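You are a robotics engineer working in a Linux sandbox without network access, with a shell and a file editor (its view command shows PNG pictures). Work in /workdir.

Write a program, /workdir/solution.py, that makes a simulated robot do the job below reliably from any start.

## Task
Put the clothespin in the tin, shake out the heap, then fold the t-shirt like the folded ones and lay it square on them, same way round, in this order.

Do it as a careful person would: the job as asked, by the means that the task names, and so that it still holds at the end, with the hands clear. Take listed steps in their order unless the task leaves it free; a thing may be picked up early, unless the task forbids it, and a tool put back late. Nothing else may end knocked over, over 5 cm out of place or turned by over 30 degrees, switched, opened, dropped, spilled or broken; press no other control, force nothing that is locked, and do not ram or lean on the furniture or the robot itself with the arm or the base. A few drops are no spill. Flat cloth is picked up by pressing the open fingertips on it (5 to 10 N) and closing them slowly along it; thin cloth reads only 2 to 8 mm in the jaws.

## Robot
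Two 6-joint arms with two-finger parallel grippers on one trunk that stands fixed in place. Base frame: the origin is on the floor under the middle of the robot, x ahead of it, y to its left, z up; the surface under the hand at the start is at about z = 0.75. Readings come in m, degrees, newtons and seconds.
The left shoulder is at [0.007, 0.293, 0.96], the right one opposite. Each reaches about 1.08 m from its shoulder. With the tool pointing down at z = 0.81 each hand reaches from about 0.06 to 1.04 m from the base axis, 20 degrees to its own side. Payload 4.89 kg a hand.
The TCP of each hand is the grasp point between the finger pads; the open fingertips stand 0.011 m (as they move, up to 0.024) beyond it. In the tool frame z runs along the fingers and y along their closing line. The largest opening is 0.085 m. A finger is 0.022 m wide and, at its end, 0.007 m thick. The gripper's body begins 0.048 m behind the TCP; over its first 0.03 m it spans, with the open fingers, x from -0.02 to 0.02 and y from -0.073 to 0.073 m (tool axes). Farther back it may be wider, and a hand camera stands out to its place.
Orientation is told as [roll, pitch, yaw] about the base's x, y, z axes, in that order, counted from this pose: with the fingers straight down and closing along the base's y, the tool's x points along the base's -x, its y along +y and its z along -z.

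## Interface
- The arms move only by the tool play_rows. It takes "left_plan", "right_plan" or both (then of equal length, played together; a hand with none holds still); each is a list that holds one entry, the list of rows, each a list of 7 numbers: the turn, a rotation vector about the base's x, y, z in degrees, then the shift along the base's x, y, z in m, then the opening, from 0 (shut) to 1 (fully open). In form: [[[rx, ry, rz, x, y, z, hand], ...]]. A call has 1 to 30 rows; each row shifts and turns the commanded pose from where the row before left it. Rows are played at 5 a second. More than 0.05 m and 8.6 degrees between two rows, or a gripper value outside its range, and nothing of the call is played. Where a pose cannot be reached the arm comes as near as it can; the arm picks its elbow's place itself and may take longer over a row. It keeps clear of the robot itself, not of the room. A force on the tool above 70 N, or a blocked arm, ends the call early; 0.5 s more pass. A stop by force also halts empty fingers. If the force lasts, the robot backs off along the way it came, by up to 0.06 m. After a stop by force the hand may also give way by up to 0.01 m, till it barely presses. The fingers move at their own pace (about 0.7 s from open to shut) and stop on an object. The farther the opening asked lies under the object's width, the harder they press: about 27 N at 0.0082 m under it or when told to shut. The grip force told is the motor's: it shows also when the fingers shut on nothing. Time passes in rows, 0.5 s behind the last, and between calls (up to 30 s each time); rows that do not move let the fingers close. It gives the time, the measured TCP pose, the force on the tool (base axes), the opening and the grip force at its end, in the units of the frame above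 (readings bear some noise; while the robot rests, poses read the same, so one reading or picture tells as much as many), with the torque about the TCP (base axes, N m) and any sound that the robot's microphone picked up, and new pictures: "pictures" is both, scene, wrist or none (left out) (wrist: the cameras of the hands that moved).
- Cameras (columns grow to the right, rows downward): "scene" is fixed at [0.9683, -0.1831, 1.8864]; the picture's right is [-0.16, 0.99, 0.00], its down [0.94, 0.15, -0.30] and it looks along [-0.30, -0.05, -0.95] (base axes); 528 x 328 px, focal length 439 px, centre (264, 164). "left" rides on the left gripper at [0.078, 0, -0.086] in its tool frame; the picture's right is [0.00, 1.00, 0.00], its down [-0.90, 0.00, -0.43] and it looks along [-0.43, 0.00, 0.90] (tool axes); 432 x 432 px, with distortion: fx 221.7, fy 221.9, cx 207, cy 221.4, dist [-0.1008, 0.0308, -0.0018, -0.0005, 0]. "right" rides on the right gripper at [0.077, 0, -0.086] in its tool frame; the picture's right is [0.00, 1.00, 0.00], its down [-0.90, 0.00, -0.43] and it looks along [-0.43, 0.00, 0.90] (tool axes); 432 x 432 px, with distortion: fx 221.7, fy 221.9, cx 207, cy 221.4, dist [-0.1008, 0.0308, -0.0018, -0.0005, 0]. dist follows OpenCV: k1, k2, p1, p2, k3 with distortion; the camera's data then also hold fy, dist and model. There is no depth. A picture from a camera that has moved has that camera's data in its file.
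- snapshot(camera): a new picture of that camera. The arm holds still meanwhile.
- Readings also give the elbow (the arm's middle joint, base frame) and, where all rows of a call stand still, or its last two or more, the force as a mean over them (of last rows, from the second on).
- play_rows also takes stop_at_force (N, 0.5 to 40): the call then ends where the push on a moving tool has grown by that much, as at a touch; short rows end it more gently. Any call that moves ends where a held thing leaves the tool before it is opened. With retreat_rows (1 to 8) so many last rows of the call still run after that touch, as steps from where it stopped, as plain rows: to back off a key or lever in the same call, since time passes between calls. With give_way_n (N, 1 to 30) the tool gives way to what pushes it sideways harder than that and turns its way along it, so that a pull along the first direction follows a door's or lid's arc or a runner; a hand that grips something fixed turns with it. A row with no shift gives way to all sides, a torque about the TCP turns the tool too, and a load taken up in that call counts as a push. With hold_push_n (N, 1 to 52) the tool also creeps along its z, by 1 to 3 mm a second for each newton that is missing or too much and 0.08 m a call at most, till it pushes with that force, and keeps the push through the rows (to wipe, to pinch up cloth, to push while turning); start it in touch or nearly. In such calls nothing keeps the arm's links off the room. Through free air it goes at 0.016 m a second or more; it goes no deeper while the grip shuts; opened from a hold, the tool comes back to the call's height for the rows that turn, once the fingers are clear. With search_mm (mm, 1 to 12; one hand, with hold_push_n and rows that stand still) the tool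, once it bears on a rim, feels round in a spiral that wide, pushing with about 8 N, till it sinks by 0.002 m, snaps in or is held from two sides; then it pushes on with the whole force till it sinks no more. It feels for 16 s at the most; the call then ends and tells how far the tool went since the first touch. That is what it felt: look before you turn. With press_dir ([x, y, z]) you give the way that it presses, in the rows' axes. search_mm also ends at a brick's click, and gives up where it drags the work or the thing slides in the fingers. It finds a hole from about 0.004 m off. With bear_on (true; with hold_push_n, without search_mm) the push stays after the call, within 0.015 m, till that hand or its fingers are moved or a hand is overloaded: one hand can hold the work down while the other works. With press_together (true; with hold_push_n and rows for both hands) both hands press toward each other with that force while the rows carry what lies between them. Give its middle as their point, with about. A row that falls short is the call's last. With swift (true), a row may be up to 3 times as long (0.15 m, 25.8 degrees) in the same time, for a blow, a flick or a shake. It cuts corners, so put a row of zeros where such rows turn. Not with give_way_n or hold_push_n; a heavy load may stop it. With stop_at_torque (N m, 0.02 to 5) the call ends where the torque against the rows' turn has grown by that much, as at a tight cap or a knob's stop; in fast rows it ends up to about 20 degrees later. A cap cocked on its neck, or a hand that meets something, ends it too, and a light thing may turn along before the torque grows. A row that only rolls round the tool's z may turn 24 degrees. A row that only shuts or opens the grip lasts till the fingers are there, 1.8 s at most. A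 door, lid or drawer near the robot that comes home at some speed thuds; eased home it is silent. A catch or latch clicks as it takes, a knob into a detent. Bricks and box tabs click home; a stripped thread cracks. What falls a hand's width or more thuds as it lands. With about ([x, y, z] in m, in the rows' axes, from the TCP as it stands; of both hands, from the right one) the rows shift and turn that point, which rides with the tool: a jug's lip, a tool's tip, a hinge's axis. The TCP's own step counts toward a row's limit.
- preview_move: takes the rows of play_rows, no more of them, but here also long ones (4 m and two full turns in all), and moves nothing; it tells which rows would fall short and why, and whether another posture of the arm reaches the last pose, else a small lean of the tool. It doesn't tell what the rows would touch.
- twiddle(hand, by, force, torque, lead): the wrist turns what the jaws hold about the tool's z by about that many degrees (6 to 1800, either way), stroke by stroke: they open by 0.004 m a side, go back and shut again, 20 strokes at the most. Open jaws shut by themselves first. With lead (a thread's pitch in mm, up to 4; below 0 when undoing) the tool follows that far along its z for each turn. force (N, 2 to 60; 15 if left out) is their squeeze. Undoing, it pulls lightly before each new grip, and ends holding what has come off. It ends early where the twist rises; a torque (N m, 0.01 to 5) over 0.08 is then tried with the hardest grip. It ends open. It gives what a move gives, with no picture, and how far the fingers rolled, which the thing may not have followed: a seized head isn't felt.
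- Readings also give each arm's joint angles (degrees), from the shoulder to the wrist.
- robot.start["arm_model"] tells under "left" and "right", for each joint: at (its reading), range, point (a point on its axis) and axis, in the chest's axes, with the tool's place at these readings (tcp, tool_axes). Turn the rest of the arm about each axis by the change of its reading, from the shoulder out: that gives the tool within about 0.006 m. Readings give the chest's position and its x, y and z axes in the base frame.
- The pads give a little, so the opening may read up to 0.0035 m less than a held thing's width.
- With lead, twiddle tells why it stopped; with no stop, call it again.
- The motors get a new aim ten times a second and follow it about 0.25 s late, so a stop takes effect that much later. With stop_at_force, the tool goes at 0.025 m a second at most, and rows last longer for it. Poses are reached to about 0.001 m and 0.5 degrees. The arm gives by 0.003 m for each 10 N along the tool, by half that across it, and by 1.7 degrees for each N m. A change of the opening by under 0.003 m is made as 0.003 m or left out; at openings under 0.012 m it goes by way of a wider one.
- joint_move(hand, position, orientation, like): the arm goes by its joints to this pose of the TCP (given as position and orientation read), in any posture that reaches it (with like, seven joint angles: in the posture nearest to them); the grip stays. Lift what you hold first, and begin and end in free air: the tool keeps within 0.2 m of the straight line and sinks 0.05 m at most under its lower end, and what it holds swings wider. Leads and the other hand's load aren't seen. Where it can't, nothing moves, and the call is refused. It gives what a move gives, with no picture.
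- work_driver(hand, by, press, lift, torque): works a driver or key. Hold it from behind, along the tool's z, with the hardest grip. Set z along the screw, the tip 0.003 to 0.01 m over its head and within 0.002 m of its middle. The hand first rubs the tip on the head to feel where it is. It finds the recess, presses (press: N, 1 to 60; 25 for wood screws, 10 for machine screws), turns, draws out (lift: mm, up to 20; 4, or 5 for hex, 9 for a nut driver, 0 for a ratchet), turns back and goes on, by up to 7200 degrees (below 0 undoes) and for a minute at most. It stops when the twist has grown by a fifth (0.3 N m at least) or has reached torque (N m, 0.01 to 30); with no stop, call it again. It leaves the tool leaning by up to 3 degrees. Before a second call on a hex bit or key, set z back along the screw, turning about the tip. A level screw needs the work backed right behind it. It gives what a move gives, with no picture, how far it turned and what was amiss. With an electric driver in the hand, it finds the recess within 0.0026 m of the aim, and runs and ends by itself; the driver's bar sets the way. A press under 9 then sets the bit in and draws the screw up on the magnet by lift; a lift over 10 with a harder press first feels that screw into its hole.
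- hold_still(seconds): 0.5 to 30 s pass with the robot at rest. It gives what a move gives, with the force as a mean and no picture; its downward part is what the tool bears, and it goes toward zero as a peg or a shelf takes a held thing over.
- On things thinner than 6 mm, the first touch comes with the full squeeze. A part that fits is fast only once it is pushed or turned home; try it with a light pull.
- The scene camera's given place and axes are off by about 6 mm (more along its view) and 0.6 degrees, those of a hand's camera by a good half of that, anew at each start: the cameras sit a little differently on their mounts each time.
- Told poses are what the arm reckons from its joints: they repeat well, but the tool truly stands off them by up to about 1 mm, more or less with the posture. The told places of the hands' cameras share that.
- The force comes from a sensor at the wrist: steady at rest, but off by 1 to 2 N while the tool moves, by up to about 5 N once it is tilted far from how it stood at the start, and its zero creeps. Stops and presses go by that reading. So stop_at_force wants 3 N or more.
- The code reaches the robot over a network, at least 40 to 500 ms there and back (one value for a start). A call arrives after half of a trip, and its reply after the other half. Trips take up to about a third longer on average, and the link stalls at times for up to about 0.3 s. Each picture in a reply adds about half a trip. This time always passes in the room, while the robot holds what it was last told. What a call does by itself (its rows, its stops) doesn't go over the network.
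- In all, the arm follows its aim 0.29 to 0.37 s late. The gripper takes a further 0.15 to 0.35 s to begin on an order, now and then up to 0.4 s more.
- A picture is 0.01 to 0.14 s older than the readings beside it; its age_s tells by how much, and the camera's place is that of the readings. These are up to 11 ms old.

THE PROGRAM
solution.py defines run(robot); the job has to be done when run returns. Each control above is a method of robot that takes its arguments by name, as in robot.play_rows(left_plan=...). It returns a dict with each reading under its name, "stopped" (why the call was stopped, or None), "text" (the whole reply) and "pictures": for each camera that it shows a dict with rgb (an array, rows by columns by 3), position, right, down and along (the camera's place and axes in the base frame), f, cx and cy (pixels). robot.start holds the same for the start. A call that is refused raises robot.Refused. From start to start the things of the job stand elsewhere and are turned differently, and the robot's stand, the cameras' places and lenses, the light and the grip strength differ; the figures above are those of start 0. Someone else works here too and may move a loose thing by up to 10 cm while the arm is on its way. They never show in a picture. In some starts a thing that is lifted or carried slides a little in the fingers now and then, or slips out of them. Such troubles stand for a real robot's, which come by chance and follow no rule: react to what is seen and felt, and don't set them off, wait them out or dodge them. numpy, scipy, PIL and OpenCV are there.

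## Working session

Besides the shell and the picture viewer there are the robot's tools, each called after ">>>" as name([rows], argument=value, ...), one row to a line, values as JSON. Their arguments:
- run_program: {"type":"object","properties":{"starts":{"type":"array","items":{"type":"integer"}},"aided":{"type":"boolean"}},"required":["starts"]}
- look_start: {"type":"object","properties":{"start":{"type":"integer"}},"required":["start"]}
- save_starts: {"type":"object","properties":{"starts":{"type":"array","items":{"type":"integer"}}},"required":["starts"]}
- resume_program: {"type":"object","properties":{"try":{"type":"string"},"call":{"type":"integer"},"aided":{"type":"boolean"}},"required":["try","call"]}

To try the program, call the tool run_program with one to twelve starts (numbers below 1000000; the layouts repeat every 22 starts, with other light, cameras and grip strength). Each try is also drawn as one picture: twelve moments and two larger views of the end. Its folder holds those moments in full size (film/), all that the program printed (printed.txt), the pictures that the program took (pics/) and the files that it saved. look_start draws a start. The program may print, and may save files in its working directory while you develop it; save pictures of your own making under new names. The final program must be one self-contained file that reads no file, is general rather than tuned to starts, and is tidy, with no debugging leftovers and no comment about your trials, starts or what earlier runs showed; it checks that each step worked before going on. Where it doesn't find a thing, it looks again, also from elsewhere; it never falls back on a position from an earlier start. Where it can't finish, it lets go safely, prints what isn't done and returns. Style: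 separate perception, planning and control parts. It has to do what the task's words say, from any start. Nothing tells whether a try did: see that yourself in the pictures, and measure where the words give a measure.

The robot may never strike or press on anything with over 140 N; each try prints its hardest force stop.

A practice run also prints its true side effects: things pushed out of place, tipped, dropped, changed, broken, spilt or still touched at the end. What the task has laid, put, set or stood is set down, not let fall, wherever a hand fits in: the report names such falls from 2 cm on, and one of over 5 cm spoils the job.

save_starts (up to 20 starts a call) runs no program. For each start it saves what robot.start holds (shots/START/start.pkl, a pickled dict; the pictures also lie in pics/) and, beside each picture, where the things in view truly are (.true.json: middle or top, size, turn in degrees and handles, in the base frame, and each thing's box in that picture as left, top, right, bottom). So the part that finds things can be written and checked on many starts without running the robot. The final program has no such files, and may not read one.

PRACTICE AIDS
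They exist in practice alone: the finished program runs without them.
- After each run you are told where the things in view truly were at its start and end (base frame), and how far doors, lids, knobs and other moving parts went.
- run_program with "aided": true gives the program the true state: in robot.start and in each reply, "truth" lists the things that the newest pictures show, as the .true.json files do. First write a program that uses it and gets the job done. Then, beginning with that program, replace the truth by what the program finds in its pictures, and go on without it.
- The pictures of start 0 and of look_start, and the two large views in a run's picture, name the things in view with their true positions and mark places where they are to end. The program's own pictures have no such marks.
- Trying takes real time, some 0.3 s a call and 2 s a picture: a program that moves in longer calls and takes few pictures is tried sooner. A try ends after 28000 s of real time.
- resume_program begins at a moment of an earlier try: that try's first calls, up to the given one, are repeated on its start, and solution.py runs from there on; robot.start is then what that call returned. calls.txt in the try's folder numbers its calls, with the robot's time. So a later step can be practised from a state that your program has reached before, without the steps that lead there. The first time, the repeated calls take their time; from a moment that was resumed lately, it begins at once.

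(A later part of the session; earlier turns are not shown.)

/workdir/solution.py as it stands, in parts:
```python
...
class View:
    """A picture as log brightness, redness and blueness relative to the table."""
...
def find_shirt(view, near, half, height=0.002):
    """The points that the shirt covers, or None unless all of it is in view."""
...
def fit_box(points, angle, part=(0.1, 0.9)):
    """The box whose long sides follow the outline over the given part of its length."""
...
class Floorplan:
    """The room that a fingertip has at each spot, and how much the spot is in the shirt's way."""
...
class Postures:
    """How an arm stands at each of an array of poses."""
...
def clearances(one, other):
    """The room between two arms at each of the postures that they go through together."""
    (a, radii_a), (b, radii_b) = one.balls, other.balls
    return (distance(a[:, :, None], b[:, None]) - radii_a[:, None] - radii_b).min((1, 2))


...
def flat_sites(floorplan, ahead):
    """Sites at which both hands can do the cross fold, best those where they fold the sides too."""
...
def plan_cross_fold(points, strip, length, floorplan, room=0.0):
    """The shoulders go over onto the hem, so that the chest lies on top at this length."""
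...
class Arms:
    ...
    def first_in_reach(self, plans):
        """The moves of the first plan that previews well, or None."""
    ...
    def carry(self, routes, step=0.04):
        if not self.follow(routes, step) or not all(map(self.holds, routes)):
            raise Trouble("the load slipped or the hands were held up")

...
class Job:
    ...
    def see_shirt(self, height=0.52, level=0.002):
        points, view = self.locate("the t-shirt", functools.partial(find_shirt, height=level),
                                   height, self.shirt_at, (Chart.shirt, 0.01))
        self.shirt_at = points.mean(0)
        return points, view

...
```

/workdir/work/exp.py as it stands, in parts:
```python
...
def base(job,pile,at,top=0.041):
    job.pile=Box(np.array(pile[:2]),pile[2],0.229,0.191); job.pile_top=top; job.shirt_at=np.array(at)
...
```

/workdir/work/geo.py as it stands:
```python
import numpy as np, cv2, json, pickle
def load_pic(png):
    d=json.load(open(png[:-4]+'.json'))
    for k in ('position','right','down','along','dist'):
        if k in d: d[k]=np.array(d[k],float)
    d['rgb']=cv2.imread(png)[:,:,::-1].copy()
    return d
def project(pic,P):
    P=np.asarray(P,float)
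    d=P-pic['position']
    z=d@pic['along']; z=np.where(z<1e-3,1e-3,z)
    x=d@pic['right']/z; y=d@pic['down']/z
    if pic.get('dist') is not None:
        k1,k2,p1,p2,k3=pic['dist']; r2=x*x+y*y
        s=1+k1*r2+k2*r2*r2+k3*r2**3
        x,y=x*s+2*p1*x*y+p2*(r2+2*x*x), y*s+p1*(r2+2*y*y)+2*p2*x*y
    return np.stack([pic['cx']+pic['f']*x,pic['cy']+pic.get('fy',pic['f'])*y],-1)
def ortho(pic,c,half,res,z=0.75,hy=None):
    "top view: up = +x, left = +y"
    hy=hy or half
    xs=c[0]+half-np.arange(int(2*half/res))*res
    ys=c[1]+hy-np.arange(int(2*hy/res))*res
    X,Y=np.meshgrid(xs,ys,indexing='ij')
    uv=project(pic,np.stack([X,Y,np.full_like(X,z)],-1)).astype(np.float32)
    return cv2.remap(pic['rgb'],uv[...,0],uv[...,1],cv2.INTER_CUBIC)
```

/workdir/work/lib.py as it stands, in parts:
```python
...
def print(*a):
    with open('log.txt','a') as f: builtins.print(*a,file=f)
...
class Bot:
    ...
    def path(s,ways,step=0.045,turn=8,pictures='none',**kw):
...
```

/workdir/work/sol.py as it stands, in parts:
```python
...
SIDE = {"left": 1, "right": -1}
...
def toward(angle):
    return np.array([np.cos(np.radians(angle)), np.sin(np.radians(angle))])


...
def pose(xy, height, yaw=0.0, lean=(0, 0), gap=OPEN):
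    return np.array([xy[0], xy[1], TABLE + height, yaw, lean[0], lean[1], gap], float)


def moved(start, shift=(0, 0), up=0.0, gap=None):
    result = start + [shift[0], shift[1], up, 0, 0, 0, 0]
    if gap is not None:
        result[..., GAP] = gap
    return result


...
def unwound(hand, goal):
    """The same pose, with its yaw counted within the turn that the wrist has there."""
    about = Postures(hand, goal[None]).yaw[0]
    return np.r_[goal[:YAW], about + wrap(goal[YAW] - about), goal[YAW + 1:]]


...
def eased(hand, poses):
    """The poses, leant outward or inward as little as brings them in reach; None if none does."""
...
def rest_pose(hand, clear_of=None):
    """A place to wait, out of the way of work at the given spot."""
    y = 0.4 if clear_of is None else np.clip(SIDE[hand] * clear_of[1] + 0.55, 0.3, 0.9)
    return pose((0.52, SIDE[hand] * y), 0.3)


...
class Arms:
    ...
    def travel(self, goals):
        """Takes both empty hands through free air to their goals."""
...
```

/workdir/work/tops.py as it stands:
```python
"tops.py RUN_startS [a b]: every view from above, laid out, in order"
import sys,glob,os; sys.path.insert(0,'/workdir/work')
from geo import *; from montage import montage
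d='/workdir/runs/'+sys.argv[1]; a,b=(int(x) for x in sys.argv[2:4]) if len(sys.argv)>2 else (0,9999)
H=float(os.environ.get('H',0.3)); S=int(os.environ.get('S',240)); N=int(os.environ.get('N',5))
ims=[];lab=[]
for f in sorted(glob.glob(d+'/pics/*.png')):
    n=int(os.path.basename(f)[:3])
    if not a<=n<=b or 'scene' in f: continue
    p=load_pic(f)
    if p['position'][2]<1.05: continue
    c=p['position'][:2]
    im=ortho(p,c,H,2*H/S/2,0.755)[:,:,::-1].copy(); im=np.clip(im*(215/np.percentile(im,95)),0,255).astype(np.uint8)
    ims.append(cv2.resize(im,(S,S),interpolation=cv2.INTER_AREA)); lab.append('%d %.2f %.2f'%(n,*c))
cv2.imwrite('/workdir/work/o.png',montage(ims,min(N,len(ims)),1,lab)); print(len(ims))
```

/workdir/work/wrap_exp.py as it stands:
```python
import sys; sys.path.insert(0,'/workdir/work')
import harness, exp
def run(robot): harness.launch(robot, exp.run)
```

View /workdir/work/o.png

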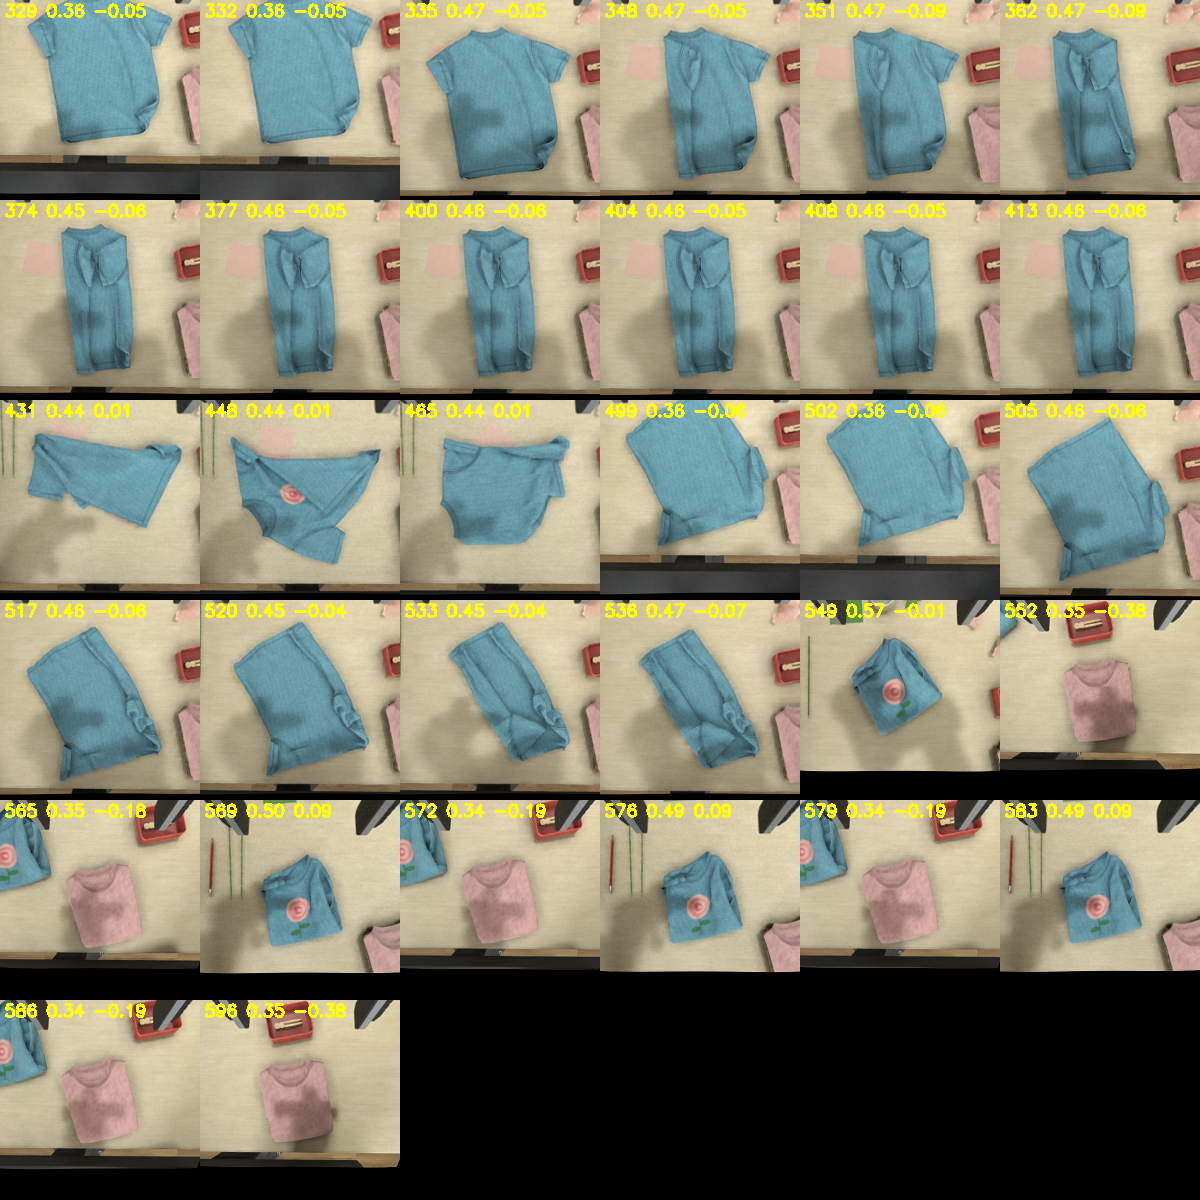

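```bash
cd /workdir; sed -n '80,200p' work/exp.py; cat work/harness.py; cat work/fp.py; cat work/st.py
```

```text
    arms=job.arms; tin,_=job.see_tin(); hand,take,put=job.pick_peg(tin)
    side=np.sign(tin.axes.local(take[:2])[1]); w=side*toward(tin.angle+90)
    put=moved(put,w*(tin.width/2+0.04),-0.006); put[YAW]+=ang
    arms.carry({hand:[moved(take,up=0.052,gap=0),moved(put,up=0.052),put]})
    arms.follow({hand:[moved(put,gap=0.03),moved(put,up=0.04,gap=0.03)]})
    arms.slide(hand,np.array([moved(put,-s*w,0.013,0) for s in (0,0.04-0.0085-gap)]))
    pegonly(job)
def shifted(job,d):
    orig=job.see_tin; n=[0]
    def st(near=None):
        t,v=orig(near); n[0]+=1
        return (t._replace(centre=t.centre+d) if n[0]==1 else t),v
    job.see_tin=st; pegonly(job)
def dropat(job,s,v,ang=0):
    arms=job.arms; tin,_=job.see_tin(); hand,take,put=job.pick_peg(tin)
    a=tin.axes; ls,lv=a.local(take[:2]); p=moved(put,up=0.046); p[:2]=a.at(np.sign(ls)*s,np.sign(lv)*v); p[YAW]+=ang
    arms.carry({hand:[moved(take,up=0.052,gap=0),p]})
    arms.follow({hand:[moved(p,gap=0.03)]*2}); arms.let_go()
    pegonly(job)
def shifted(job,d):
    orig=job.pick_peg; 
    def pp(tin):
        h,t,p=orig(tin); p[:2]+=d; return h,t,p
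    job.pick_peg=pp; o=sol.shows_tin_at
    sol.shows_tin_at=lambda v,t:(sol.print('at',o(v,t),o(v,t._replace(centre=t.centre+d))),o(v,t._replace(centre=t.centre+d)))[1]
    pegonly(job)

import fp
def f306(job):
    base(job,(0.447,0.005,7.9),(0.576,0.369),0.04); job.floorplan=fp.load('054_start306')[0]
    points,_=job.see_shirt(); return fit_box(points,21.4,(0.08,0.52)),points
def top(job,c):
    from geo import ortho
    im=ortho(job.views[-1].picture,c,0.28,0.0013,0.758); keep(np.clip(im*(200/np.percentile(im,90)),0,255).astype(np.uint8))
def one(job,start,order,over=0.0,sides=(1,-1),mid=0.0,landing=0.016,pull={}):
    box,points=start(job); body=box.axes; hw=0.0905
    for side in sides:
        crease=Axes(body.at(0,side*hw),body.angle+side*90)
        inward,up=-toward(crease.angle),toward(body.angle)
        for which in order:
            flap=points[crease.local(points)[0]>0.012]
            if not len(flap): continue
            s=body.local(flap)[0]
            if which=='corner':
                flap=flap[s<-box.length/2+0.08]
                if not len(flap): continue
                corner=outermost(flap,crease.angle+side*60)
                grip=Grip(corner+0.027*inward+0.022*up,crease.angle,0.027,tuple(side*t for t in(0,15,30,45,-15)))
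            elif which=='cuff':
                grip=Grip(outermost(flap,crease.angle-side*15)+0.029*inward,crease.angle,0.029,(0,15,-15,30,-30))
            else:
                grip=Grip(outermost(flap[abs(s-mid)<0.01],crease.angle)+0.027*inward,crease.angle,0.027,(0,15,-15))
            cr=crease._replace(origin=crease.at(-over/2*(which=='corner')))
            sol.print(which,'radius',crease.local(grip.point)[0])
            if crease.local(grip.point)[0]<0.01: continue
            grip=clear_of_things(grip,job.floorplan); route=fold_route(grip,cr,landing); route.poses[:,:2]+=np.outer((1-np.cos(np.pi*np.linspace(0,1,7)[1:]))/2,pull.get(which,0)*up)
            job.move_cloth(plan_pinches([(grip,route)]))
            points,_=job.see_shirt(level=0.008); top(job,box.centre)
            s,v=body.local(points); lo,hi=edges_across(s,v,np.linspace(-0.19,0.19,9))
            sol.print('edge',side,np.round((hi if side>0 else -lo)-hw,3))
def sides(job,start,lone=False,pre=None):
    if pre: one(job,start,**pre)
    box,points=start(job) if not pre else (Box(np.array([0.576,0.369]),21.39,0.411,0.318),None)
    if lone:
        o=sol.plan_pinches; sol.plan_pinches=lambda tasks,*a,**k: o(tasks,*a,**k) if len(tasks)==1 else iter(())
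    oo=job.see_shirt
    def see(*a,**k):
        r=oo(*a,**k); top(job,box.centre); s,v=box.axes.local(r[0]); lo,hi=edges_across(s,v,np.linspace(-0.19,0.19,9))
        sol.print('edges',np.round(hi,3),np.round(-lo,3)); return r
    job.see_shirt=see
    for side in (1,-1): job.attempt(functools.partial(job.fold_side,box,side),5)
    job.see_shirt=oo; job.box=box
def rest(job):
    job.attempt(functools.partial(job.fold_across,job.box),3); job.see_packet(); top(job,job.shirt_at)
import sys, time, os, traceback, builtins, re, shutil
import numpy as np
import sol
np.set_printoptions(suppress=True,precision=3,linewidth=200)
def log(*a):
    with open('log.txt','a') as f: builtins.print(*a,file=f)
def start_no():
    m=re.search(r'start(\d+)',os.getcwd()); return int(m.group(1)) if m else -1
CAP=[270]
class Cap(BaseException): pass
class Proxy:
    def __init__(s,r): s._r=r; s._n=0; s.start=r.start; s.Refused=r.Refused; s._t0=time.time(); s.truth={}; s._seen={}
    def __getattr__(s,name):
        f=getattr(s._r,name)
        def call(**kw):
            t=time.time(); s._n+=1
            if s._n>CAP[0]: raise Cap()
            who='<'.join(fr.name for fr in traceback.extract_stack()[::-1][1:5] if fr.name not in('follow','<genexpr>','<lambda>','attempt','sightings'))
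            try: r=f(**kw)
            except s.Refused as e: log('#%d REFUSED'%s._n,who,e); raise
            if name=='play_rows':
                hs=[h for h in('left','right') if h+'_plan' in kw]
                log('#%d %.1f w%.0f n%d'%(s._n,r['t'],time.time()-t,len(kw[hs[0]+'_plan'][0])),who,*['%s %s %s F%s o%.4f'%(h[0].upper(),np.round(r[h+'_position'],3).tolist(),np.round(r[h+'_orientation']).astype(int).tolist(),r[h+'_force'],r[h+'_opening']) for h in hs],'STOP '+r['stopped'] if r['stopped'] else '')
                for l in r['text'].split('\n'):
                    if (':' not in l[:28] or 'reach' in l or l.startswith('sound')) and 'allow a turn' not in l and l.strip(): log('      >',l[:230])
            elif name=='preview_move': log('#%d preview w%.1f'%(s._n,time.time()-t),r['text'][:600].replace('\n',' | '))
            else: log('#%d'%s._n,name,kw,who)
            for x in r.get('truth') or []:
                k=x['name']
                if k=='folded t-shirt' and x['centre'][2]<0.77: k='lower'
                s.truth[k]=x
                if k=='blue t-shirt': d=(x['own_corners'],'neck',x['neck'],'open',x['lies_open'],'top',x['top_z'],'box',x['corners'])
                elif k in('clothespin','tin','folded t-shirt','lower'): d=(x['centre'],x['yaw'])
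                else: continue
                if s._seen.get(k)!=d: s._seen[k]=d; log('      T',k,*d)
            return r
        return call
def launch(robot,fn):
    shutil.copy('/workdir/work/sol.py','sol_copy.txt'); sol.print=lambda *a: log('  *',*a)
    p=Proxy(robot); log(time.ctime())
    try:
        for k,v in eval(open('/workdir/work/variants.txt').read()).get(start_no(),{}).items(): setattr(sol,k,v); log('  * set',k,v)
    except FileNotFoundError: pass
    try: fn(p)
    except Cap: log('  * CAPPED')
    except Exception: log(traceback.format_exc())
    log('END',time.ctime(),'wall %.0f'%(time.time()-p._t0))
"fp.py runs: floorplan as the program saw it"
import sys,glob,re; sys.path.insert(0,'/workdir/work')
from geo import *; from montage import montage; import sol
from sol import *
def load(a):
    d=glob.glob('/workdir/runs/'+a+'*')[0]; lines=open(d+'/log.txt').read().split('\n')
    snaps=[i for i,l in enumerate(lines) if 'snapshot' in l and l.startswith('#')]
    fs=[f for f in sorted(glob.glob(d+'/pics/*.png')) if '/000_' not in f][-len(snaps):]
    ip=[i for i,l in enumerate(lines) if l.startswith('  * pile')][0]
    k0=max(j for j,s in enumerate(snaps) if s<ip); k1=max(j for j,s in enumerate(snaps) if 'survey' in lines[s])
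    vs=[View(load_pic(f),0.085) for f in fs[k0:k1+1]]
    pc=np.array([float(x) for x in re.search(r'\[(.*?)\]',lines[ip]).group(1).split(',')])
    for v in vs[::-1][2:]:
        p=find_shirt(v,v.middle(),0.5)
        if p is not None: break
    c=p.mean(0)+0.45*(pc-p.mean(0))
    return Floorplan(vs,c),vs,c,p,pc
if __name__=='__main__':
    ims=[];lab=[]
    for a in sys.argv[1:]:
        f,vs,c,p,pc=load(a)
        im=np.dstack([(255*(1-f.crowding)).astype(np.uint8)]*3).copy()
        for i,site in enumerate(itertools.islice(choose_sites(f,FLAT_OUTLINE,FLAT_SPOTS,0),1)):
            P=np.array([site.at(*q) for q in FLAT_OUTLINE+[(s,-v) for s,v in FLAT_OUTLINE[::-1]]]); print(a,site)
            cv2.polylines(im,[np.round((P-f.xy[0,0])/f.step)[:,::-1].astype(np.int32)],True,(0,0,255))
        ims.append(cv2.resize(im[::-1,::-1],(300,300),interpolation=cv2.INTER_NEAREST)); lab.append(a[-3:])
    cv2.imwrite('/workdir/work/o.png',montage(ims,min(5,len(ims)),1,lab))
import sys,glob,cv2,numpy as np
ims=[cv2.imread(glob.glob('/workdir/runs/'+a+'*')[0]+'/shots.png') for a in sys.argv[1:]]
ims=[i[:,k:k+432*5] for i in ims for k in range(0,i.shape[1],432*5)]
w=max(i.shape[1] for i in ims); im=np.vstack([np.pad(i,((0,0),(0,w-i.shape[1]),(0,0))) for i in ims]); k=min(1,1400/w)
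cv2.imwrite('/workdir/work/o.png',cv2.resize(im,None,fx=k,fy=k,interpolation=cv2.INTER_AREA))
for a in sys.argv[1:]: print(''.join(l[:200] for l in open(glob.glob('/workdir/runs/'+a+'*')[0]+'/log.txt') if l.startswith('  *') or 'Error' in l))
```

```bash
cd /workdir; cat >> work/fp.py <<'E'
def bynum(a,nums,c):
    d=glob.glob('/workdir/runs/'+a+'*')[0]
    vs=[View(load_pic(glob.glob(d+'/pics/%03d_*.png'%n)[0]),0.085) for n in nums]
    return Floorplan(vs,np.array(c))
E
cat >> work/exp.py <<'E'
def f311(job):
    base(job,(0.347,-0.375,9.5),(0.46,-0.03),0.04); job.floorplan=fp.bynum('064_start311',(41,50,54,57,61),(0.34,0.0))
def why(job,angle):
    points,_=job.see_shirt(level=0.008); strip=fit_box(points,angle); sol.print('strip',strip)
    for moves in plan_cross_fold(points,strip,0.241,job.floorplan):
        for h,m in moves.items(): sol.print(h,'touch',m.touch,'end',m.carry[-1],'leave',m.leave[-1])
        job.arms.first_in_reach([moves])
E
echo "f311(job),why(job,15)" > work/queue.txt; cp work/wrap_exp.py solution.py; python3 - <<'E'
import sys; sys.path.insert(0,'/workdir/work')
import fp; from sol import *; from geo import *
np.set_printoptions(suppress=True,precision=3,linewidth=200)
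f=fp.bynum('064_start311',(41,50,54,57,61),(0.34,0.0))
v=View(load_pic('/workdir/runs/064_start311/pics/163_left.png') if __import__('os').path.exists('/workdir/runs/064_start311/pics/163_left.png') else load_pic('/workdir/runs/064_start311/pics/163_right.png'),0.085)
pts=find_shirt(v,np.array([0.46,-0.03]),0.42,0.008); strip=fit_box(pts,15); print(strip)
for s in itertools.islice(flat_sites(f,0),6): print(s)
for moves in plan_cross_fold(pts,strip,0.241,f):
    for h,m in moves.items(): print(h,'touch',m.touch,'end',m.carry[-1],'leave',m.leave[-1])
    print(clearances(*(Postures(h,np.array([m.hover,m.touch,m.shut,*m.carry,*m.leave])) for h,m in moves.items())))
E
```

```text
Box(centre=array([ 0.468, -0.034]), angle=np.float64(16.28541758834855), length=np.float64(0.4305058989632626), width=np.float64(0.18005039827330524))
Axes(origin=array([ 0.252, -0.096]), angle=15)
Axes(origin=array([ 0.26 , -0.096]), angle=20)
Axes(origin=array([ 0.268, -0.072]), angle=10)
Axes(origin=array([ 0.236, -0.016]), angle=0)
Axes(origin=array([0.236, 0.008]), angle=-5)
Axes(origin=array([0.244, 0.024]), angle=-10)
left touch [  0.638   0.103   0.752 -13.715   0.      0.      0.044] end [   0.202   -0.044    0.772 -133.715  -13.246    3.272    0.   ] leave [   0.173   -0.053    0.872 -133.715  -36.178    0.467    0.031]
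right touch [  0.681  -0.043   0.752 106.285   0.      0.      0.044] end [  0.249  -0.169   0.772 106.285  -1.78    4.674   0.   ] leave [  0.221  -0.177   0.872 106.285  -7.513   3.973   0.031]
[0.052 0.052 0.033 0.033 0.033 0.033 0.033 0.009 0.031 0.033 0.033 0.039 0.041 0.041]
left touch [  0.638   0.103   0.752 -13.715   0.      0.      0.044] end [   0.202   -0.044    0.772 -133.715  -13.246    3.272    0.   ] leave [   0.173   -0.053    0.872 -133.715  -36.178    0.467    0.031]
right touch [  0.681  -0.043   0.754 106.285  -2.804   9.599   0.044] end [  0.249  -0.169   0.772 106.285  -1.78    4.674   0.   ] leave [  0.221  -0.177   0.872 106.285  -7.513   3.973   0.031]
[0.068 0.068 0.049 0.056 0.054 0.051 0.048 0.015 0.031 0.033 0.033 0.039 0.041 0.041]
left touch [  0.638   0.103   0.754 -13.715   9.715  -2.371   0.044] end [   0.202   -0.044    0.772 -133.715  -13.246    3.272    0.   ] leave [   0.173   -0.053    0.872 -133.715  -36.178    0.467    0.031]
right touch [  0.681  -0.043   0.752 106.285   0.      0.      0.044] end [  0.249  -0.169   0.772 106.285  -1.78    4.674   0.   ] leave [  0.221  -0.177   0.872 106.285  -7.513   3.973   0.031]
[0.059 0.059 0.039 0.049 0.048 0.045 0.041 0.011 0.031 0.033 0.033 0.039 0.041 0.041]
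left touch [  0.638   0.103   0.754 -13.715  -9.715   2.371   0.044] end [   0.202   -0.044    0.772 -133.715  -13.246    3.272    0.   ] leave [   0.173   -0.053    0.872 -133.715  -36.178    0.467    0.031]
right touch [  0.681  -0.043   0.752 106.285   0.      0.      0.044] end [  0.249  -0.169   0.772 106.285  -1.78    4.674   0.   ] leave [  0.221  -0.177   0.872 106.285  -7.513   3.973   0.031]
[0.035 0.035 0.021 0.021 0.022 0.023 0.025 0.008 0.031 0.033 0.033 0.039 0.041 0.041]
left touch [  0.638   0.103   0.752 -13.715   0.      0.      0.044] end [   0.202   -0.044    0.772 -133.715  -13.246    3.272    0.   ] leave [   0.173   -0.053    0.872 -133.715  -36.178    0.467    0.031]
right touch [ 0.682 -0.048  0.752 91.285  0.     0.     0.044] end [  0.249  -0.169   0.772 121.285  11.721  -5.138   0.   ] leave [  0.221  -0.177   0.872 121.285  -5.602   4.206   0.031]
[0.057 0.057 0.033 0.033 0.033 0.033 0.033 0.009 0.009 0.033 0.033 0.038 0.039 0.039]
left touch [  0.638   0.103   0.754 -13.715   9.715  -2.371   0.044] end [   0.202   -0.044    0.772 -133.715  -13.246    3.272    0.   ] leave [   0.173   -0.053    0.872 -133.715  -36.178    0.467    0.031]
right touch [  0.681  -0.043   0.754 106.285   2.804  -9.599   0.044] end [  0.249  -0.169   0.772 106.285  -1.78    4.674   0.   ] leave [  0.221  -0.177   0.872 106.285  -7.513   3.973   0.031]
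[0.035 0.035 0.013 0.016 0.019 0.023 0.026 0.012 0.031 0.033 0.033 0.039 0.041 0.041]
left touch [  0.638   0.103   0.754 -13.715   9.715  -2.371   0.044] end [   0.202   -0.044    0.772 -133.715  -13.246    3.272    0.   ] leave [   0.173   -0.053    0.872 -133.715  -36.178    0.467    0.031]
right touch [  0.681  -0.043   0.754 106.285  -2.804   9.599   0.044] end [  0.249  -0.169   0.772 106.285  -1.78    4.674   0.   ] leave [  0.221  -0.177   0.872 106.285  -7.513   3.973   0.031]
[0.075 0.075 0.055 0.062 0.059 0.055 0.051 0.017 0.031 0.033 0.033 0.039 0.041 0.041]
left touch [  0.638   0.103   0.754 -13.715  -9.715   2.371   0.044] end [   0.202   -0.044    0.772 -133.715  -13.246    3.272    0.   ] leave [   0.173   -0.053    0.872 -133.715  -36.178    0.467    0.031]
right touch [  0.681  -0.043   0.754 106.285  -2.804   9.599   0.044] end [  0.249  -0.169   0.772 106.285  -1.78    4.674   0.   ] leave [  0.221  -0.177   0.872 106.285  -7.513   3.973   0.031]
[0.061 0.061 0.043 0.05  0.049 0.045 0.04  0.014 0.031 0.033 0.033 0.039 0.041 0.041]
left touch [  0.638   0.103   0.752 -13.715   0.      0.      0.044] end [   0.202   -0.044    0.772 -133.715  -13.246    3.272    0.   ] leave [   0.173   -0.053    0.872 -133.715  -36.178    0.467    0.031]
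right touch [ 0.682 -0.048  0.754 91.285 -0.224  9.997  0.044] end [  0.249  -0.169   0.772 121.285  11.721  -5.138   0.   ] leave [  0.221  -0.177   0.872 121.285  -5.602   4.206   0.031]
[0.072 0.072 0.048 0.055 0.053 0.05  0.047 0.015 0.009 0.033 0.033 0.038 0.039 0.039]
left touch [  0.638   0.103   0.754 -13.715   9.715  -2.371   0.044] end [   0.202   -0.044    0.772 -133.715  -13.246    3.272    0.   ] leave [   0.173   -0.053    0.872 -133.715  -36.178    0.467    0.031]
right touch [ 0.682 -0.048  0.752 91.285  0.     0.     0.044] end [  0.249  -0.169   0.772 121.285  11.721  -5.138   0.   ] leave [  0.221  -0.177   0.872 121.285  -5.602   4.206   0.031]
[0.065 0.065 0.039 0.049 0.048 0.045 0.041 0.011 0.009 0.033 0.033 0.038 0.039 0.039]
left touch [  0.638   0.103   0.754 -13.715  -9.715   2.371   0.044] end [   0.202   -0.044    0.772 -133.715  -13.246    3.272    0.   ] leave [   0.173   -0.053    0.872 -133.715  -36.178    0.467    0.031]
right touch [ 0.682 -0.048  0.752 91.285  0.     0.     0.044] end [  0.249  -0.169   0.772 121.285  11.721  -5.138   0.   ] leave [  0.221  -0.177   0.872 121.285  -5.602   4.206   0.031]
[0.04  0.04  0.021 0.021 0.022 0.023 0.025 0.008 0.009 0.033 0.033 0.038 0.039 0.039]
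left touch [  0.638   0.103   0.754 -13.715   9.715  -2.371   0.044] end [   0.202   -0.044    0.772 -133.715  -13.246    3.272    0.   ] leave [   0.173   -0.053    0.872 -133.715  -36.178    0.467    0.031]
right touch [ 0.682 -0.048  0.754 91.285  0.224 -9.997  0.044] end [  0.249  -0.169   0.772 121.285  11.721  -5.138   0.   ] leave [  0.221  -0.177   0.872 121.285  -5.602   4.206   0.031]
[0.042 0.042 0.018 0.02  0.022 0.025 0.028 0.011 0.009 0.033 0.033 0.038 0.039 0.039]
left touch [  0.638   0.103   0.752 -13.715   0.      0.      0.044] end [   0.202   -0.044    0.772 -133.715  -12.222    0.       0.   ] leave [   0.173   -0.053    0.872 -133.715  -35.556    0.       0.031]
right touch [  0.681  -0.043   0.754 106.285  -2.804   9.599   0.044] end [  0.249  -0.169   0.772 106.285  -1.78    4.674   0.   ] leave [  0.221  -0.177   0.872 106.285  -7.513   3.973   0.031]
[0.068 0.068 0.049 0.055 0.055 0.053 0.051 0.04  0.041 0.042 0.042 0.043 0.042 0.042]
left touch [  0.638   0.103   0.754 -13.715   9.715  -2.371   0.044] end [   0.202   -0.044    0.772 -133.715  -12.222    0.       0.   ] leave [   0.173   -0.053    0.872 -133.715  -35.556    0.       0.031]
right touch [  0.681  -0.043   0.754 106.285  -2.804   9.599   0.044] end [  0.249  -0.169   0.772 106.285  -1.78    4.674   0.   ] leave [  0.221  -0.177   0.872 106.285  -7.513   3.973   0.031]
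[0.075 0.075 0.055 0.061 0.059 0.056 0.053 0.041 0.041 0.042 0.042 0.043 0.042 0.042]
left touch [  0.638   0.103   0.754 -13.715  -9.715   2.371   0.044] end [   0.202   -0.044    0.772 -133.715  -12.222    0.       0.   ] leave [   0.173   -0.053    0.872 -133.715  -35.556    0.       0.031]
right touch [  0.681  -0.043   0.754 106.285  -2.804   9.599   0.044] end [  0.249  -0.169   0.772 106.285  -1.78    4.674   0.   ] leave [  0.221  -0.177   0.872 106.285  -7.513   3.973   0.031]
[0.061 0.061 0.043 0.049 0.051 0.05  0.049 0.04  0.041 0.042 0.042 0.043 0.042 0.042]
left touch [  0.638   0.103   0.752 -13.715   0.      0.      0.044] end [   0.202   -0.044    0.772 -133.715  -12.222    0.       0.   ] leave [   0.173   -0.053    0.872 -133.715  -35.556    0.       0.031]
right touch [  0.681  -0.043   0.756 106.285  -5.608  19.198   0.044] end [  0.249  -0.169   0.772 106.285  -1.78    4.674   0.   ] leave [  0.221  -0.177   0.872 106.285  -7.513   3.973   0.031]
[0.082 0.082 0.063 0.067 0.066 0.061 0.056 0.039 0.041 0.042 0.042 0.043 0.042 0.042]
left touch [  0.638   0.103   0.756 -13.715  19.43   -4.742   0.044] end [   0.202   -0.044    0.772 -133.715  -12.222    0.       0.   ] leave [   0.173   -0.053    0.872 -133.715  -35.556    0.       0.031]
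right touch [  0.681  -0.043   0.752 106.285   0.      0.      0.044] end [  0.249  -0.169   0.772 106.285  -1.78    4.674   0.   ] leave [  0.221  -0.177   0.872 106.285  -7.513   3.973   0.031]
[0.067 0.067 0.046 0.055 0.054 0.051 0.049 0.035 0.041 0.042 0.042 0.043 0.042 0.042]
left touch [  0.638   0.103   0.754 -13.715   9.715  -2.371   0.044] end [   0.202   -0.044    0.772 -133.715  -12.222    0.       0.   ] leave [   0.173   -0.053    0.872 -133.715  -35.556    0.       0.031]
right touch [  0.681  -0.043   0.756 106.285  -5.608  19.198   0.044] end [  0.249  -0.169   0.772 106.285  -1.78    4.674   0.   ] leave [  0.221  -0.177   0.872 106.285  -7.513   3.973   0.031]
[0.089 0.089 0.07  0.073 0.07  0.064 0.058 0.04  0.041 0.042 0.042 0.043 0.042 0.042]
```

>>> resume_program(try="064_start311", call=135)

```text
start 311: the program ran to its end; ended at 185 s after 21 calls; force stops 0; side effects: none; picture: runs/065_start311/film.png
truly, at the start (base frame, m): clothespin middle [0.339, -0.027, 0.758], turned -178.0 degrees; peg tin top [0.568, -0.342, 0.754], turned -79.0 degrees; blue t-shirt middle [0.319, 0.332, 0.782], its own corners (two of the hem, then the upper outer ends) [[0.346, 0.257, 0.751], [0.318, 0.325, 0.751], [0.4, 0.407, 0.751], [0.261, 0.258, 0.751]], the middle of its top edge [0.317, 0.419, 0.755], 21% lying open; sponge middle [0.52, 0.45, 0.766]; paper offcut middle [0.651, 0.433, 0.75], its own corners [[0.631, 0.44, 0.75], [0.647, 0.403, 0.75], [0.65, 0.402, 0.75], [0.67, 0.458, 0.75]], 100% lying open; pencil middle [0.6, 0.36, 0.754], turned -2.0 degrees; paper square middle [0.72, 0.16, 0.751], its own corners [[0.667, 0.206, 0.75], [0.674, 0.107, 0.751], [0.773, 0.113, 0.75], [0.766, 0.213, 0.751]], 100%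 lying open; rose stem middle [0.63, 0.305, 0.752], turned 2.0 degrees; glue gun switch middle [0.92, 0.45, 0.903], slid to 0.0 (shut 0.0, open 0.009); paper offcut middle [0.757, 0.412, 0.75], its own corners [[0.727, 0.401, 0.75], [0.729, 0.398, 0.75], [0.77, 0.396, 0.75], [0.773, 0.439, 0.75]], 100% lying open; hot glue stick middle [0.92, 0.504, 0.878], slid to 0.0 (shut 0.0, open 0.07); paper calyx middle [0.86, -0.04, 0.766], its own corners [[0.838, -0.019, 0.75], [0.834, -0.054, 0.75], [0.865, -0.07, 0.75], [0.873, -0.013, 0.75]], 100% lying open; glue dish middle [0.86, 0.045, 0.768], turned -90.0 degrees; rose stem middle [0.63, 0.27, 0.752], turned 0.0 degrees; wide three-petal cone middle [0.732, -0.304, 0.768], its own corners [[0.697, -0.27, 0.766], [0.704, -0.343, 0.759], [0.723, -0.343, 0.78], [0.758, -0.298, 0.753]], 49% lying open; tin middle [0.568, -0.342, 0.767], turned -79.0 degrees
truly, at the end (base frame, m): clothespin middle [0.568, -0.339, 0.762], turned 101.0 degrees; peg tin top [0.568, -0.342, 0.754], turned -79.0 degrees; blue t-shirt middle [0.479, -0.025, 0.758], its own corners (two of the hem, then the upper outer ends) [[0.28, -0.132, 0.76], [0.253, -0.051, 0.765], [0.566, 0.03, 0.761], [0.571, -0.024, 0.778]], the middle of its top edge [0.666, 0.039, 0.752], 52% lying open; sponge middle [0.52, 0.45, 0.766]; paper offcut middle [0.651, 0.433, 0.75], its own corners [[0.631, 0.44, 0.75], [0.647, 0.403, 0.75], [0.65, 0.402, 0.75], [0.67, 0.458, 0.75]], 100% lying open; pencil middle [0.6, 0.36, 0.754], turned -2.0 degrees; rose stem middle [0.63, 0.305, 0.752], turned 2.0 degrees; paper offcut middle [0.757, 0.412, 0.75], its own corners [[0.727, 0.401, 0.75], [0.729, 0.398, 0.75], [0.77, 0.396, 0.75], [0.773, 0.439, 0.75]], 100%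 lying open; rose stem middle [0.63, 0.27, 0.752], turned 0.0 degrees; glue gun switch middle [0.92, 0.45, 0.903], slid to 0.0 (shut 0.0, open 0.009); hot glue stick middle [0.92, 0.504, 0.878], slid to 0.0 (shut 0.0, open 0.07)
truly, parts that move: glue gun switch slides from 0 (shut) to 9 (open) mm: 0 at the start, 0 to 0 on the way, 0 at the end; hot glue stick slides from 0 (shut) to 70 (open) mm: 0 at the start, 0 to 0 on the way, 0 at the end; glue gun trigger slides from 0 (shut) to 12 (open) mm: -0 at the start, -0 to -0 on the way, -0 at the end
```

```bash
cd /workdir; grep preview runs/065_start311/log.txt | cut -c1-520 | head -8; grep -c preview runs/065_start311/log.txt; grep -h "fall short" runs/0[3-6]*/log.txt | sed 's/.*preview w[0-9.]* //' | sed -E 's/[0-9]+\.?[0-9]*/N/g' | cut -c1-230 | sort | uniq -c | sort -rn | head -20
```

```text
#1 preview w0.7 every row is in reach
#4 preview w1.1 left hand would fall short: row 10 (row 10: the arm would meet the robot's body; short by 0.005 m and 2.0 degrees; another posture of the arm reaches the last pose)
#5 preview w0.4 left hand would fall short: row 10 (row 10: the arm would meet the robot's body; short by 0.005 m and 2.0 degrees; another posture of the arm reaches the last pose)
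#6 preview w0.5 left hand would fall short: row 10 (row 10: the arm would meet the robot's body; short by 0.005 m and 2.0 degrees; another posture of the arm reaches the last pose)
#7 preview w0.5 left hand would fall short: row 10 (row 10: the arm would meet the robot's body; short by 0.005 m and 2.0 degrees; another posture of the arm reaches the last pose)
#8 preview w0.5 left hand would fall short: row 10 (row 10: the arm would meet the robot's body; short by 0.005 m and 2.0 degrees; another posture of the arm reaches the last pose)
#9 preview w0.5 left hand would fall short: row 10 (row 10: the arm would meet the robot's body; short by 0.005 m and 2.0 degrees; another posture of the arm reaches the last pose)
#10 preview w0.4 left hand would fall short: row 10 (row 10: the arm would meet the robot's body; short by 0.005 m and 2.0 degrees; another posture of the arm reaches the last pose)
19
     32 left hand would fall short: row N (row N: the arm would meet the other arm; short by N m and N degrees; another posture of the arm reaches the last pose) | right hand would fall short: row N, N (row N: the arm would meet the other
     30 left hand would fall short: row N (row N: the arm would meet the other arm; short by N m and N degrees; another posture of the arm reaches the last pose) | right hand would fall short: row N (row N: the arm would meet the other ar
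     18 left hand would fall short: row N (row N: the arm would meet the robot's body; short by N m and N degrees; another posture of the arm reaches the last pose)
     12 right hand would fall short: row N (row N: the arm would meet the other arm; short by N m and N degrees; another posture of the arm reaches the last pose)
     10 left hand would fall short: row N (row N: the arm would meet the other arm; short by N m and N degrees; another posture of the arm reaches the last pose)
      9 right hand would fall short: row N (row N: the arm would meet the other arm; short by N m and N degrees; no clear posture reaches the last pose from here; it does with the tool turned by [-N, N, -N] degrees about the base axes)
      5 left hand would fall short: row N, N (row N: the arm would meet the other arm; short by N m and N degrees; another posture of the arm reaches the last pose) | right hand would fall short: row N (row N: the arm would meet the other
      4 right hand would fall short: row N, N, N, N, N (row N: the arm would meet the other arm; short by N m and N degrees; another posture of the arm reaches the last pose)
      3 right hand would fall short: row N (row N: the arm would meet the other arm; short by N m and N degrees; no clear posture reaches the last pose from here; it does with the tool turned by [N, -N, N] degrees about the base axes)
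      3 left hand would fall short: row N, N (row N: the arm would meet the other arm; short by N m and N degrees; another posture of the arm reaches the last pose) | right hand would fall short: row N, N (row N: the arm would meet the ot
      3 left hand would fall short: row N (row N: the arm would meet the other arm; short by N m and N degrees; another posture of the arm reaches the last pose) | right hand would fall short: row N, N, N (row N: the arm would meet the ot
      2 left hand would fall short: row N, N (row N: the arm would meet the other arm; short by N m and N degrees; another posture of the arm reaches the last pose) | right hand would fall short: row N, N, N (row N: the arm would meet the
      1 right hand would fall short: row N, N, N, N, N, N (row N: the arm would meet the other arm; short by N m and N degrees; another posture of the arm reaches the last pose)
      1 left hand would fall short: row N, N, N, N, N, N, N, N (row N: the arm would meet the other arm; short by N m and N degrees; another posture of the arm reaches the last pose)
      1 left hand would fall short: row N, N, N, N, N, N (row N: the arm would meet the other arm; short by N m and N degrees; another posture of the arm reaches the last pose)
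      1 left hand would fall short: row N, N, N, N (row N: the arm would meet the other arm; short by N m and N degrees; another posture of the arm reaches the last pose) | right hand would fall short: row N, N, N (row N: the arm would me
      1 left hand would fall short: row N, N, N (row N: the arm would meet the other arm; short by N m and N degrees; another posture of the arm reaches the last pose) | right hand would fall short: row N, N (row N: the arm would meet the
```

```bash
cd /workdir; S=240 N=5 H=0.26 python3 work/tops.py 064_start312 95 999
```

```text
15
```

View /workdir/work/o.png

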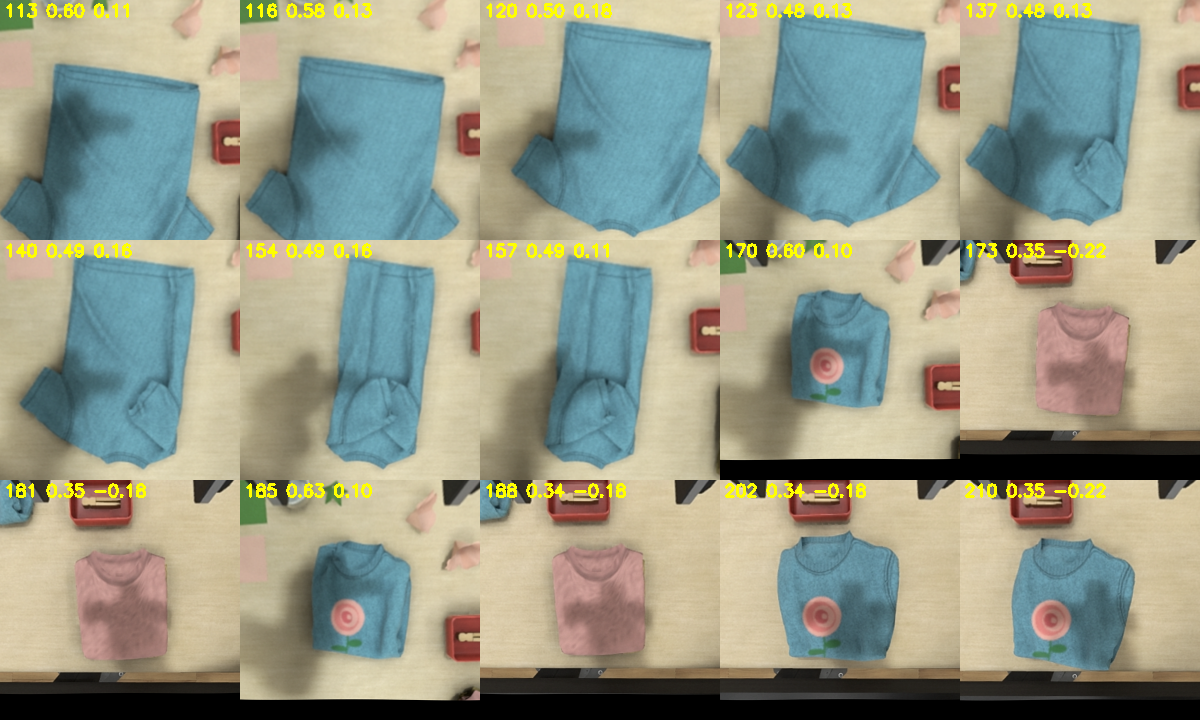

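```bash
cd /workdir; cat >> work/exp.py <<'E'
def trunk(job,seed,n):
    import harness,pickle; harness.CAP[0]=99999
    arms=job.arms; rng=np.random.default_rng(seed); out=[]
    arms.travel({h:rest_pose(h,(0,SIDE[h]*0.35)) for h in SIDE})
    while len(out)<n:
        hand=('left','right')[len(out)%2]
        a=rng.uniform(-180,180); 
        p=unwound(hand,pose((rng.uniform(0.15,0.3),SIDE[hand]*rng.uniform(-0.32,0.25)),rng.choice([0.002,0.02,0.06,0.12,0.25]),rng.uniform(-180,180),rng.uniform(0,45)*toward(a),rng.choice([0,0.04])))
        P=Postures(hand,p[None])
        q=moved(p,(0.025,0)); 
        if not Postures(hand,q[None]).fits[0]: continue
        if Postures(hand,moved(p,(-0.05,0))[None]).fits[0] and rng.random()<0.7: continue
        far=p.copy(); far[0]=0.45; far[2]=max(far[2],0.9)
        if eased(hand,[rest_pose(hand),far,p]) is None and P.fits[0]: continue
        rows=arms.rows({hand:[rest_pose(hand),far,p]},1.0,150)[1][hand]
        t=arms.robot._r.preview_move(**{hand+'_plan':[rows.tolist()]})['text']
        out.append((hand,p,len(rows),t))
    pickle.dump(out,open('trunk.pkl','wb'))
E
printf "trunk(job,1,700)\ntrunk(job,2,700)\n" > work/queue.txt
```

```text
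(no output)
```

>>> run_program(starts=[3,25])

```text
start 3: the program ran to its end; ended at 154 s after 702 calls; force stops 0; side effects: none; picture: runs/066_start3/film.png
truly, at the start (base frame, m): clothespin middle [0.339, -0.027, 0.758], turned -178.0 degrees; peg tin top [0.568, -0.342, 0.754], turned -79.0 degrees; blue t-shirt middle [0.319, 0.332, 0.782], its own corners (two of the hem, then the upper outer ends) [[0.346, 0.257, 0.751], [0.318, 0.325, 0.751], [0.4, 0.407, 0.751], [0.261, 0.258, 0.751]], the middle of its top edge [0.317, 0.419, 0.755], 21% lying open; sponge middle [0.52, 0.45, 0.766]; wide three-petal cone middle [0.732, -0.304, 0.768], its own corners [[0.697, -0.27, 0.766], [0.704, -0.343, 0.759], [0.723, -0.343, 0.78], [0.758, -0.298, 0.753]], 49% lying open; tin middle [0.568, -0.342, 0.767], turned -79.0 degrees; flattened three-petal cone middle [0.809, -0.214, 0.762], its own corners [[0.801, -0.193, 0.751], [0.774, -0.242, 0.75], [0.86, -0.258, 0.755], [0.805, -0.192, 0.753]], 62% lying open; pencil middle [0.6, 0.36, 0.754], turned -2.0 degrees; paper offcut middle [0.651, 0.433, 0.75], its own corners [[0.631, 0.44, 0.75], [0.647, 0.403, 0.75], [0.65, 0.402, 0.75], [0.67, 0.458, 0.75]], 100% lying open; paper calyx middle [0.86, -0.04, 0.766], its own corners [[0.838, -0.019, 0.75], [0.834, -0.054, 0.75], [0.865, -0.07, 0.75], [0.873, -0.013, 0.75]], 100% lying open; paper square middle [0.72, 0.16, 0.751], its own corners [[0.667, 0.206, 0.75], [0.674, 0.107, 0.751], [0.773, 0.113, 0.75], [0.766, 0.213, 0.751]], 100% lying open; glue dish middle [0.86, 0.045, 0.768], turned -90.0 degrees; rose stem middle [0.63, 0.305, 0.752], turned 2.0 degrees; narrow three-petal cone middle [0.729, -0.386, 0.777], its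 own corners [[0.703, -0.357, 0.752], [0.717, -0.424, 0.752], [0.754, -0.414, 0.752], [0.759, -0.359, 0.751]], 67% lying open; rose stem middle [0.63, 0.27, 0.752], turned 0.0 degrees; paper offcut middle [0.757, 0.412, 0.75], its own corners [[0.727, 0.401, 0.75], [0.729, 0.398, 0.75], [0.77, 0.396, 0.75], [0.773, 0.439, 0.75]], 100% lying open
truly, at the end (base frame, m): clothespin middle [0.339, -0.027, 0.758], turned -178.0 degrees; peg tin top [0.568, -0.342, 0.754], turned -79.0 degrees; blue t-shirt middle [0.319, 0.332, 0.782], its own corners (two of the hem, then the upper outer ends) [[0.346, 0.257, 0.751], [0.318, 0.325, 0.751], [0.4, 0.407, 0.751], [0.261, 0.258, 0.751]], the middle of its top edge [0.317, 0.419, 0.755], 21% lying open; glue nozzle middle [0.78, -0.745, 0.919], turned to 120.0 degrees (shut 0.0, open 120.0); glue bottle collar middle [0.78, -0.745, 0.9], turned -128.0 degrees; glue bottle middle [0.78, -0.745, 0.827], turned -128.0 degrees
truly, parts that move: glue nozzle turns from 0 (shut) to 120 (open) degrees: 120 at the start, 120 to 120 on the way, 120 at the end

start 25: the program ran to its end; ended at 275 s after 702 calls; force stops 0; side effects: none; picture: runs/066_start25/film.png
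truly, at the start (base frame, m): clothespin middle [0.339, -0.027, 0.758], turned -178.0 degrees; peg tin top [0.568, -0.342, 0.754], turned -79.0 degrees; blue t-shirt middle [0.319, 0.332, 0.782], its own corners (two of the hem, then the upper outer ends) [[0.346, 0.257, 0.751], [0.318, 0.325, 0.751], [0.4, 0.407, 0.751], [0.261, 0.258, 0.751]], the middle of its top edge [0.317, 0.419, 0.755], 21% lying open; sponge middle [0.52, 0.45, 0.766]; pencil middle [0.6, 0.36, 0.754], turned -2.0 degrees; rose stem middle [0.63, 0.305, 0.752], turned 2.0 degrees; paper offcut middle [0.651, 0.433, 0.75], its own corners [[0.631, 0.44, 0.75], [0.647, 0.403, 0.75], [0.65, 0.402, 0.75], [0.67, 0.458, 0.75]], 100% lying open; rose stem middle [0.63, 0.27, 0.752], turned 0.0 degrees; paper offcut middle [0.757, 0.412, 0.75], its own corners [[0.727, 0.401, 0.75], [0.729, 0.398, 0.75], [0.77, 0.396, 0.75], [0.773, 0.439, 0.75]], 100% lying open; paper offcut middle [0.808, 0.366, 0.75], its own corners [[0.783, 0.384, 0.75], [0.817, 0.335, 0.75], [0.82, 0.337, 0.75], [0.825, 0.378, 0.75]], 100% lying open; paper square middle [0.72, 0.16, 0.751], its own corners [[0.667, 0.206, 0.75], [0.674, 0.107, 0.751], [0.773, 0.113, 0.75], [0.766, 0.213, 0.751]], 100% lying open; paper calyx middle [0.86, -0.04, 0.766], its own corners [[0.838, -0.019, 0.75], [0.834, -0.054, 0.75], [0.865, -0.07, 0.75], [0.873, -0.013, 0.75]], 100% lying open; wide three-petal cone middle [0.732, -0.304, 0.768], its own corners [[0.697, -0.27, 0.766], [0.704, -0.343, 0.759], [0.723, -0.343, 0.78], [0.758, -0.298, 0.753]], 49% lying open; tin middle [0.568, -0.342, 0.767], turned -79.0 degrees; glue dish middle [0.86, 0.045, 0.768], turned -90.0 degrees; glue gun trigger middle [0.92, 0.408, 0.836], slid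 to -0.0 (shut 0.0, open 0.012)
truly, at the end (base frame, m): clothespin middle [0.339, -0.027, 0.758], turned -178.0 degrees; peg tin top [0.568, -0.342, 0.754], turned -79.0 degrees; blue t-shirt middle [0.319, 0.332, 0.782], its own corners (two of the hem, then the upper outer ends) [[0.346, 0.257, 0.751], [0.318, 0.325, 0.751], [0.4, 0.407, 0.751], [0.261, 0.258, 0.751]], the middle of its top edge [0.317, 0.419, 0.755], 21% lying open; glue nozzle middle [0.78, -0.745, 0.919], turned to 120.0 degrees (shut 0.0, open 120.0); glue bottle collar middle [0.78, -0.745, 0.9], turned -128.0 degrees; glue bottle middle [0.78, -0.745, 0.827], turned -128.0 degrees
truly, parts that move: glue gun trigger slides from 0 (shut) to 12 (open) mm: -0 at the start, -0 to -0 on the way, -0 at the end; glue nozzle turns from 0 (shut) to 120 (open) degrees: 120 at the start, 120 to 120 on the way, 120 at the end
```

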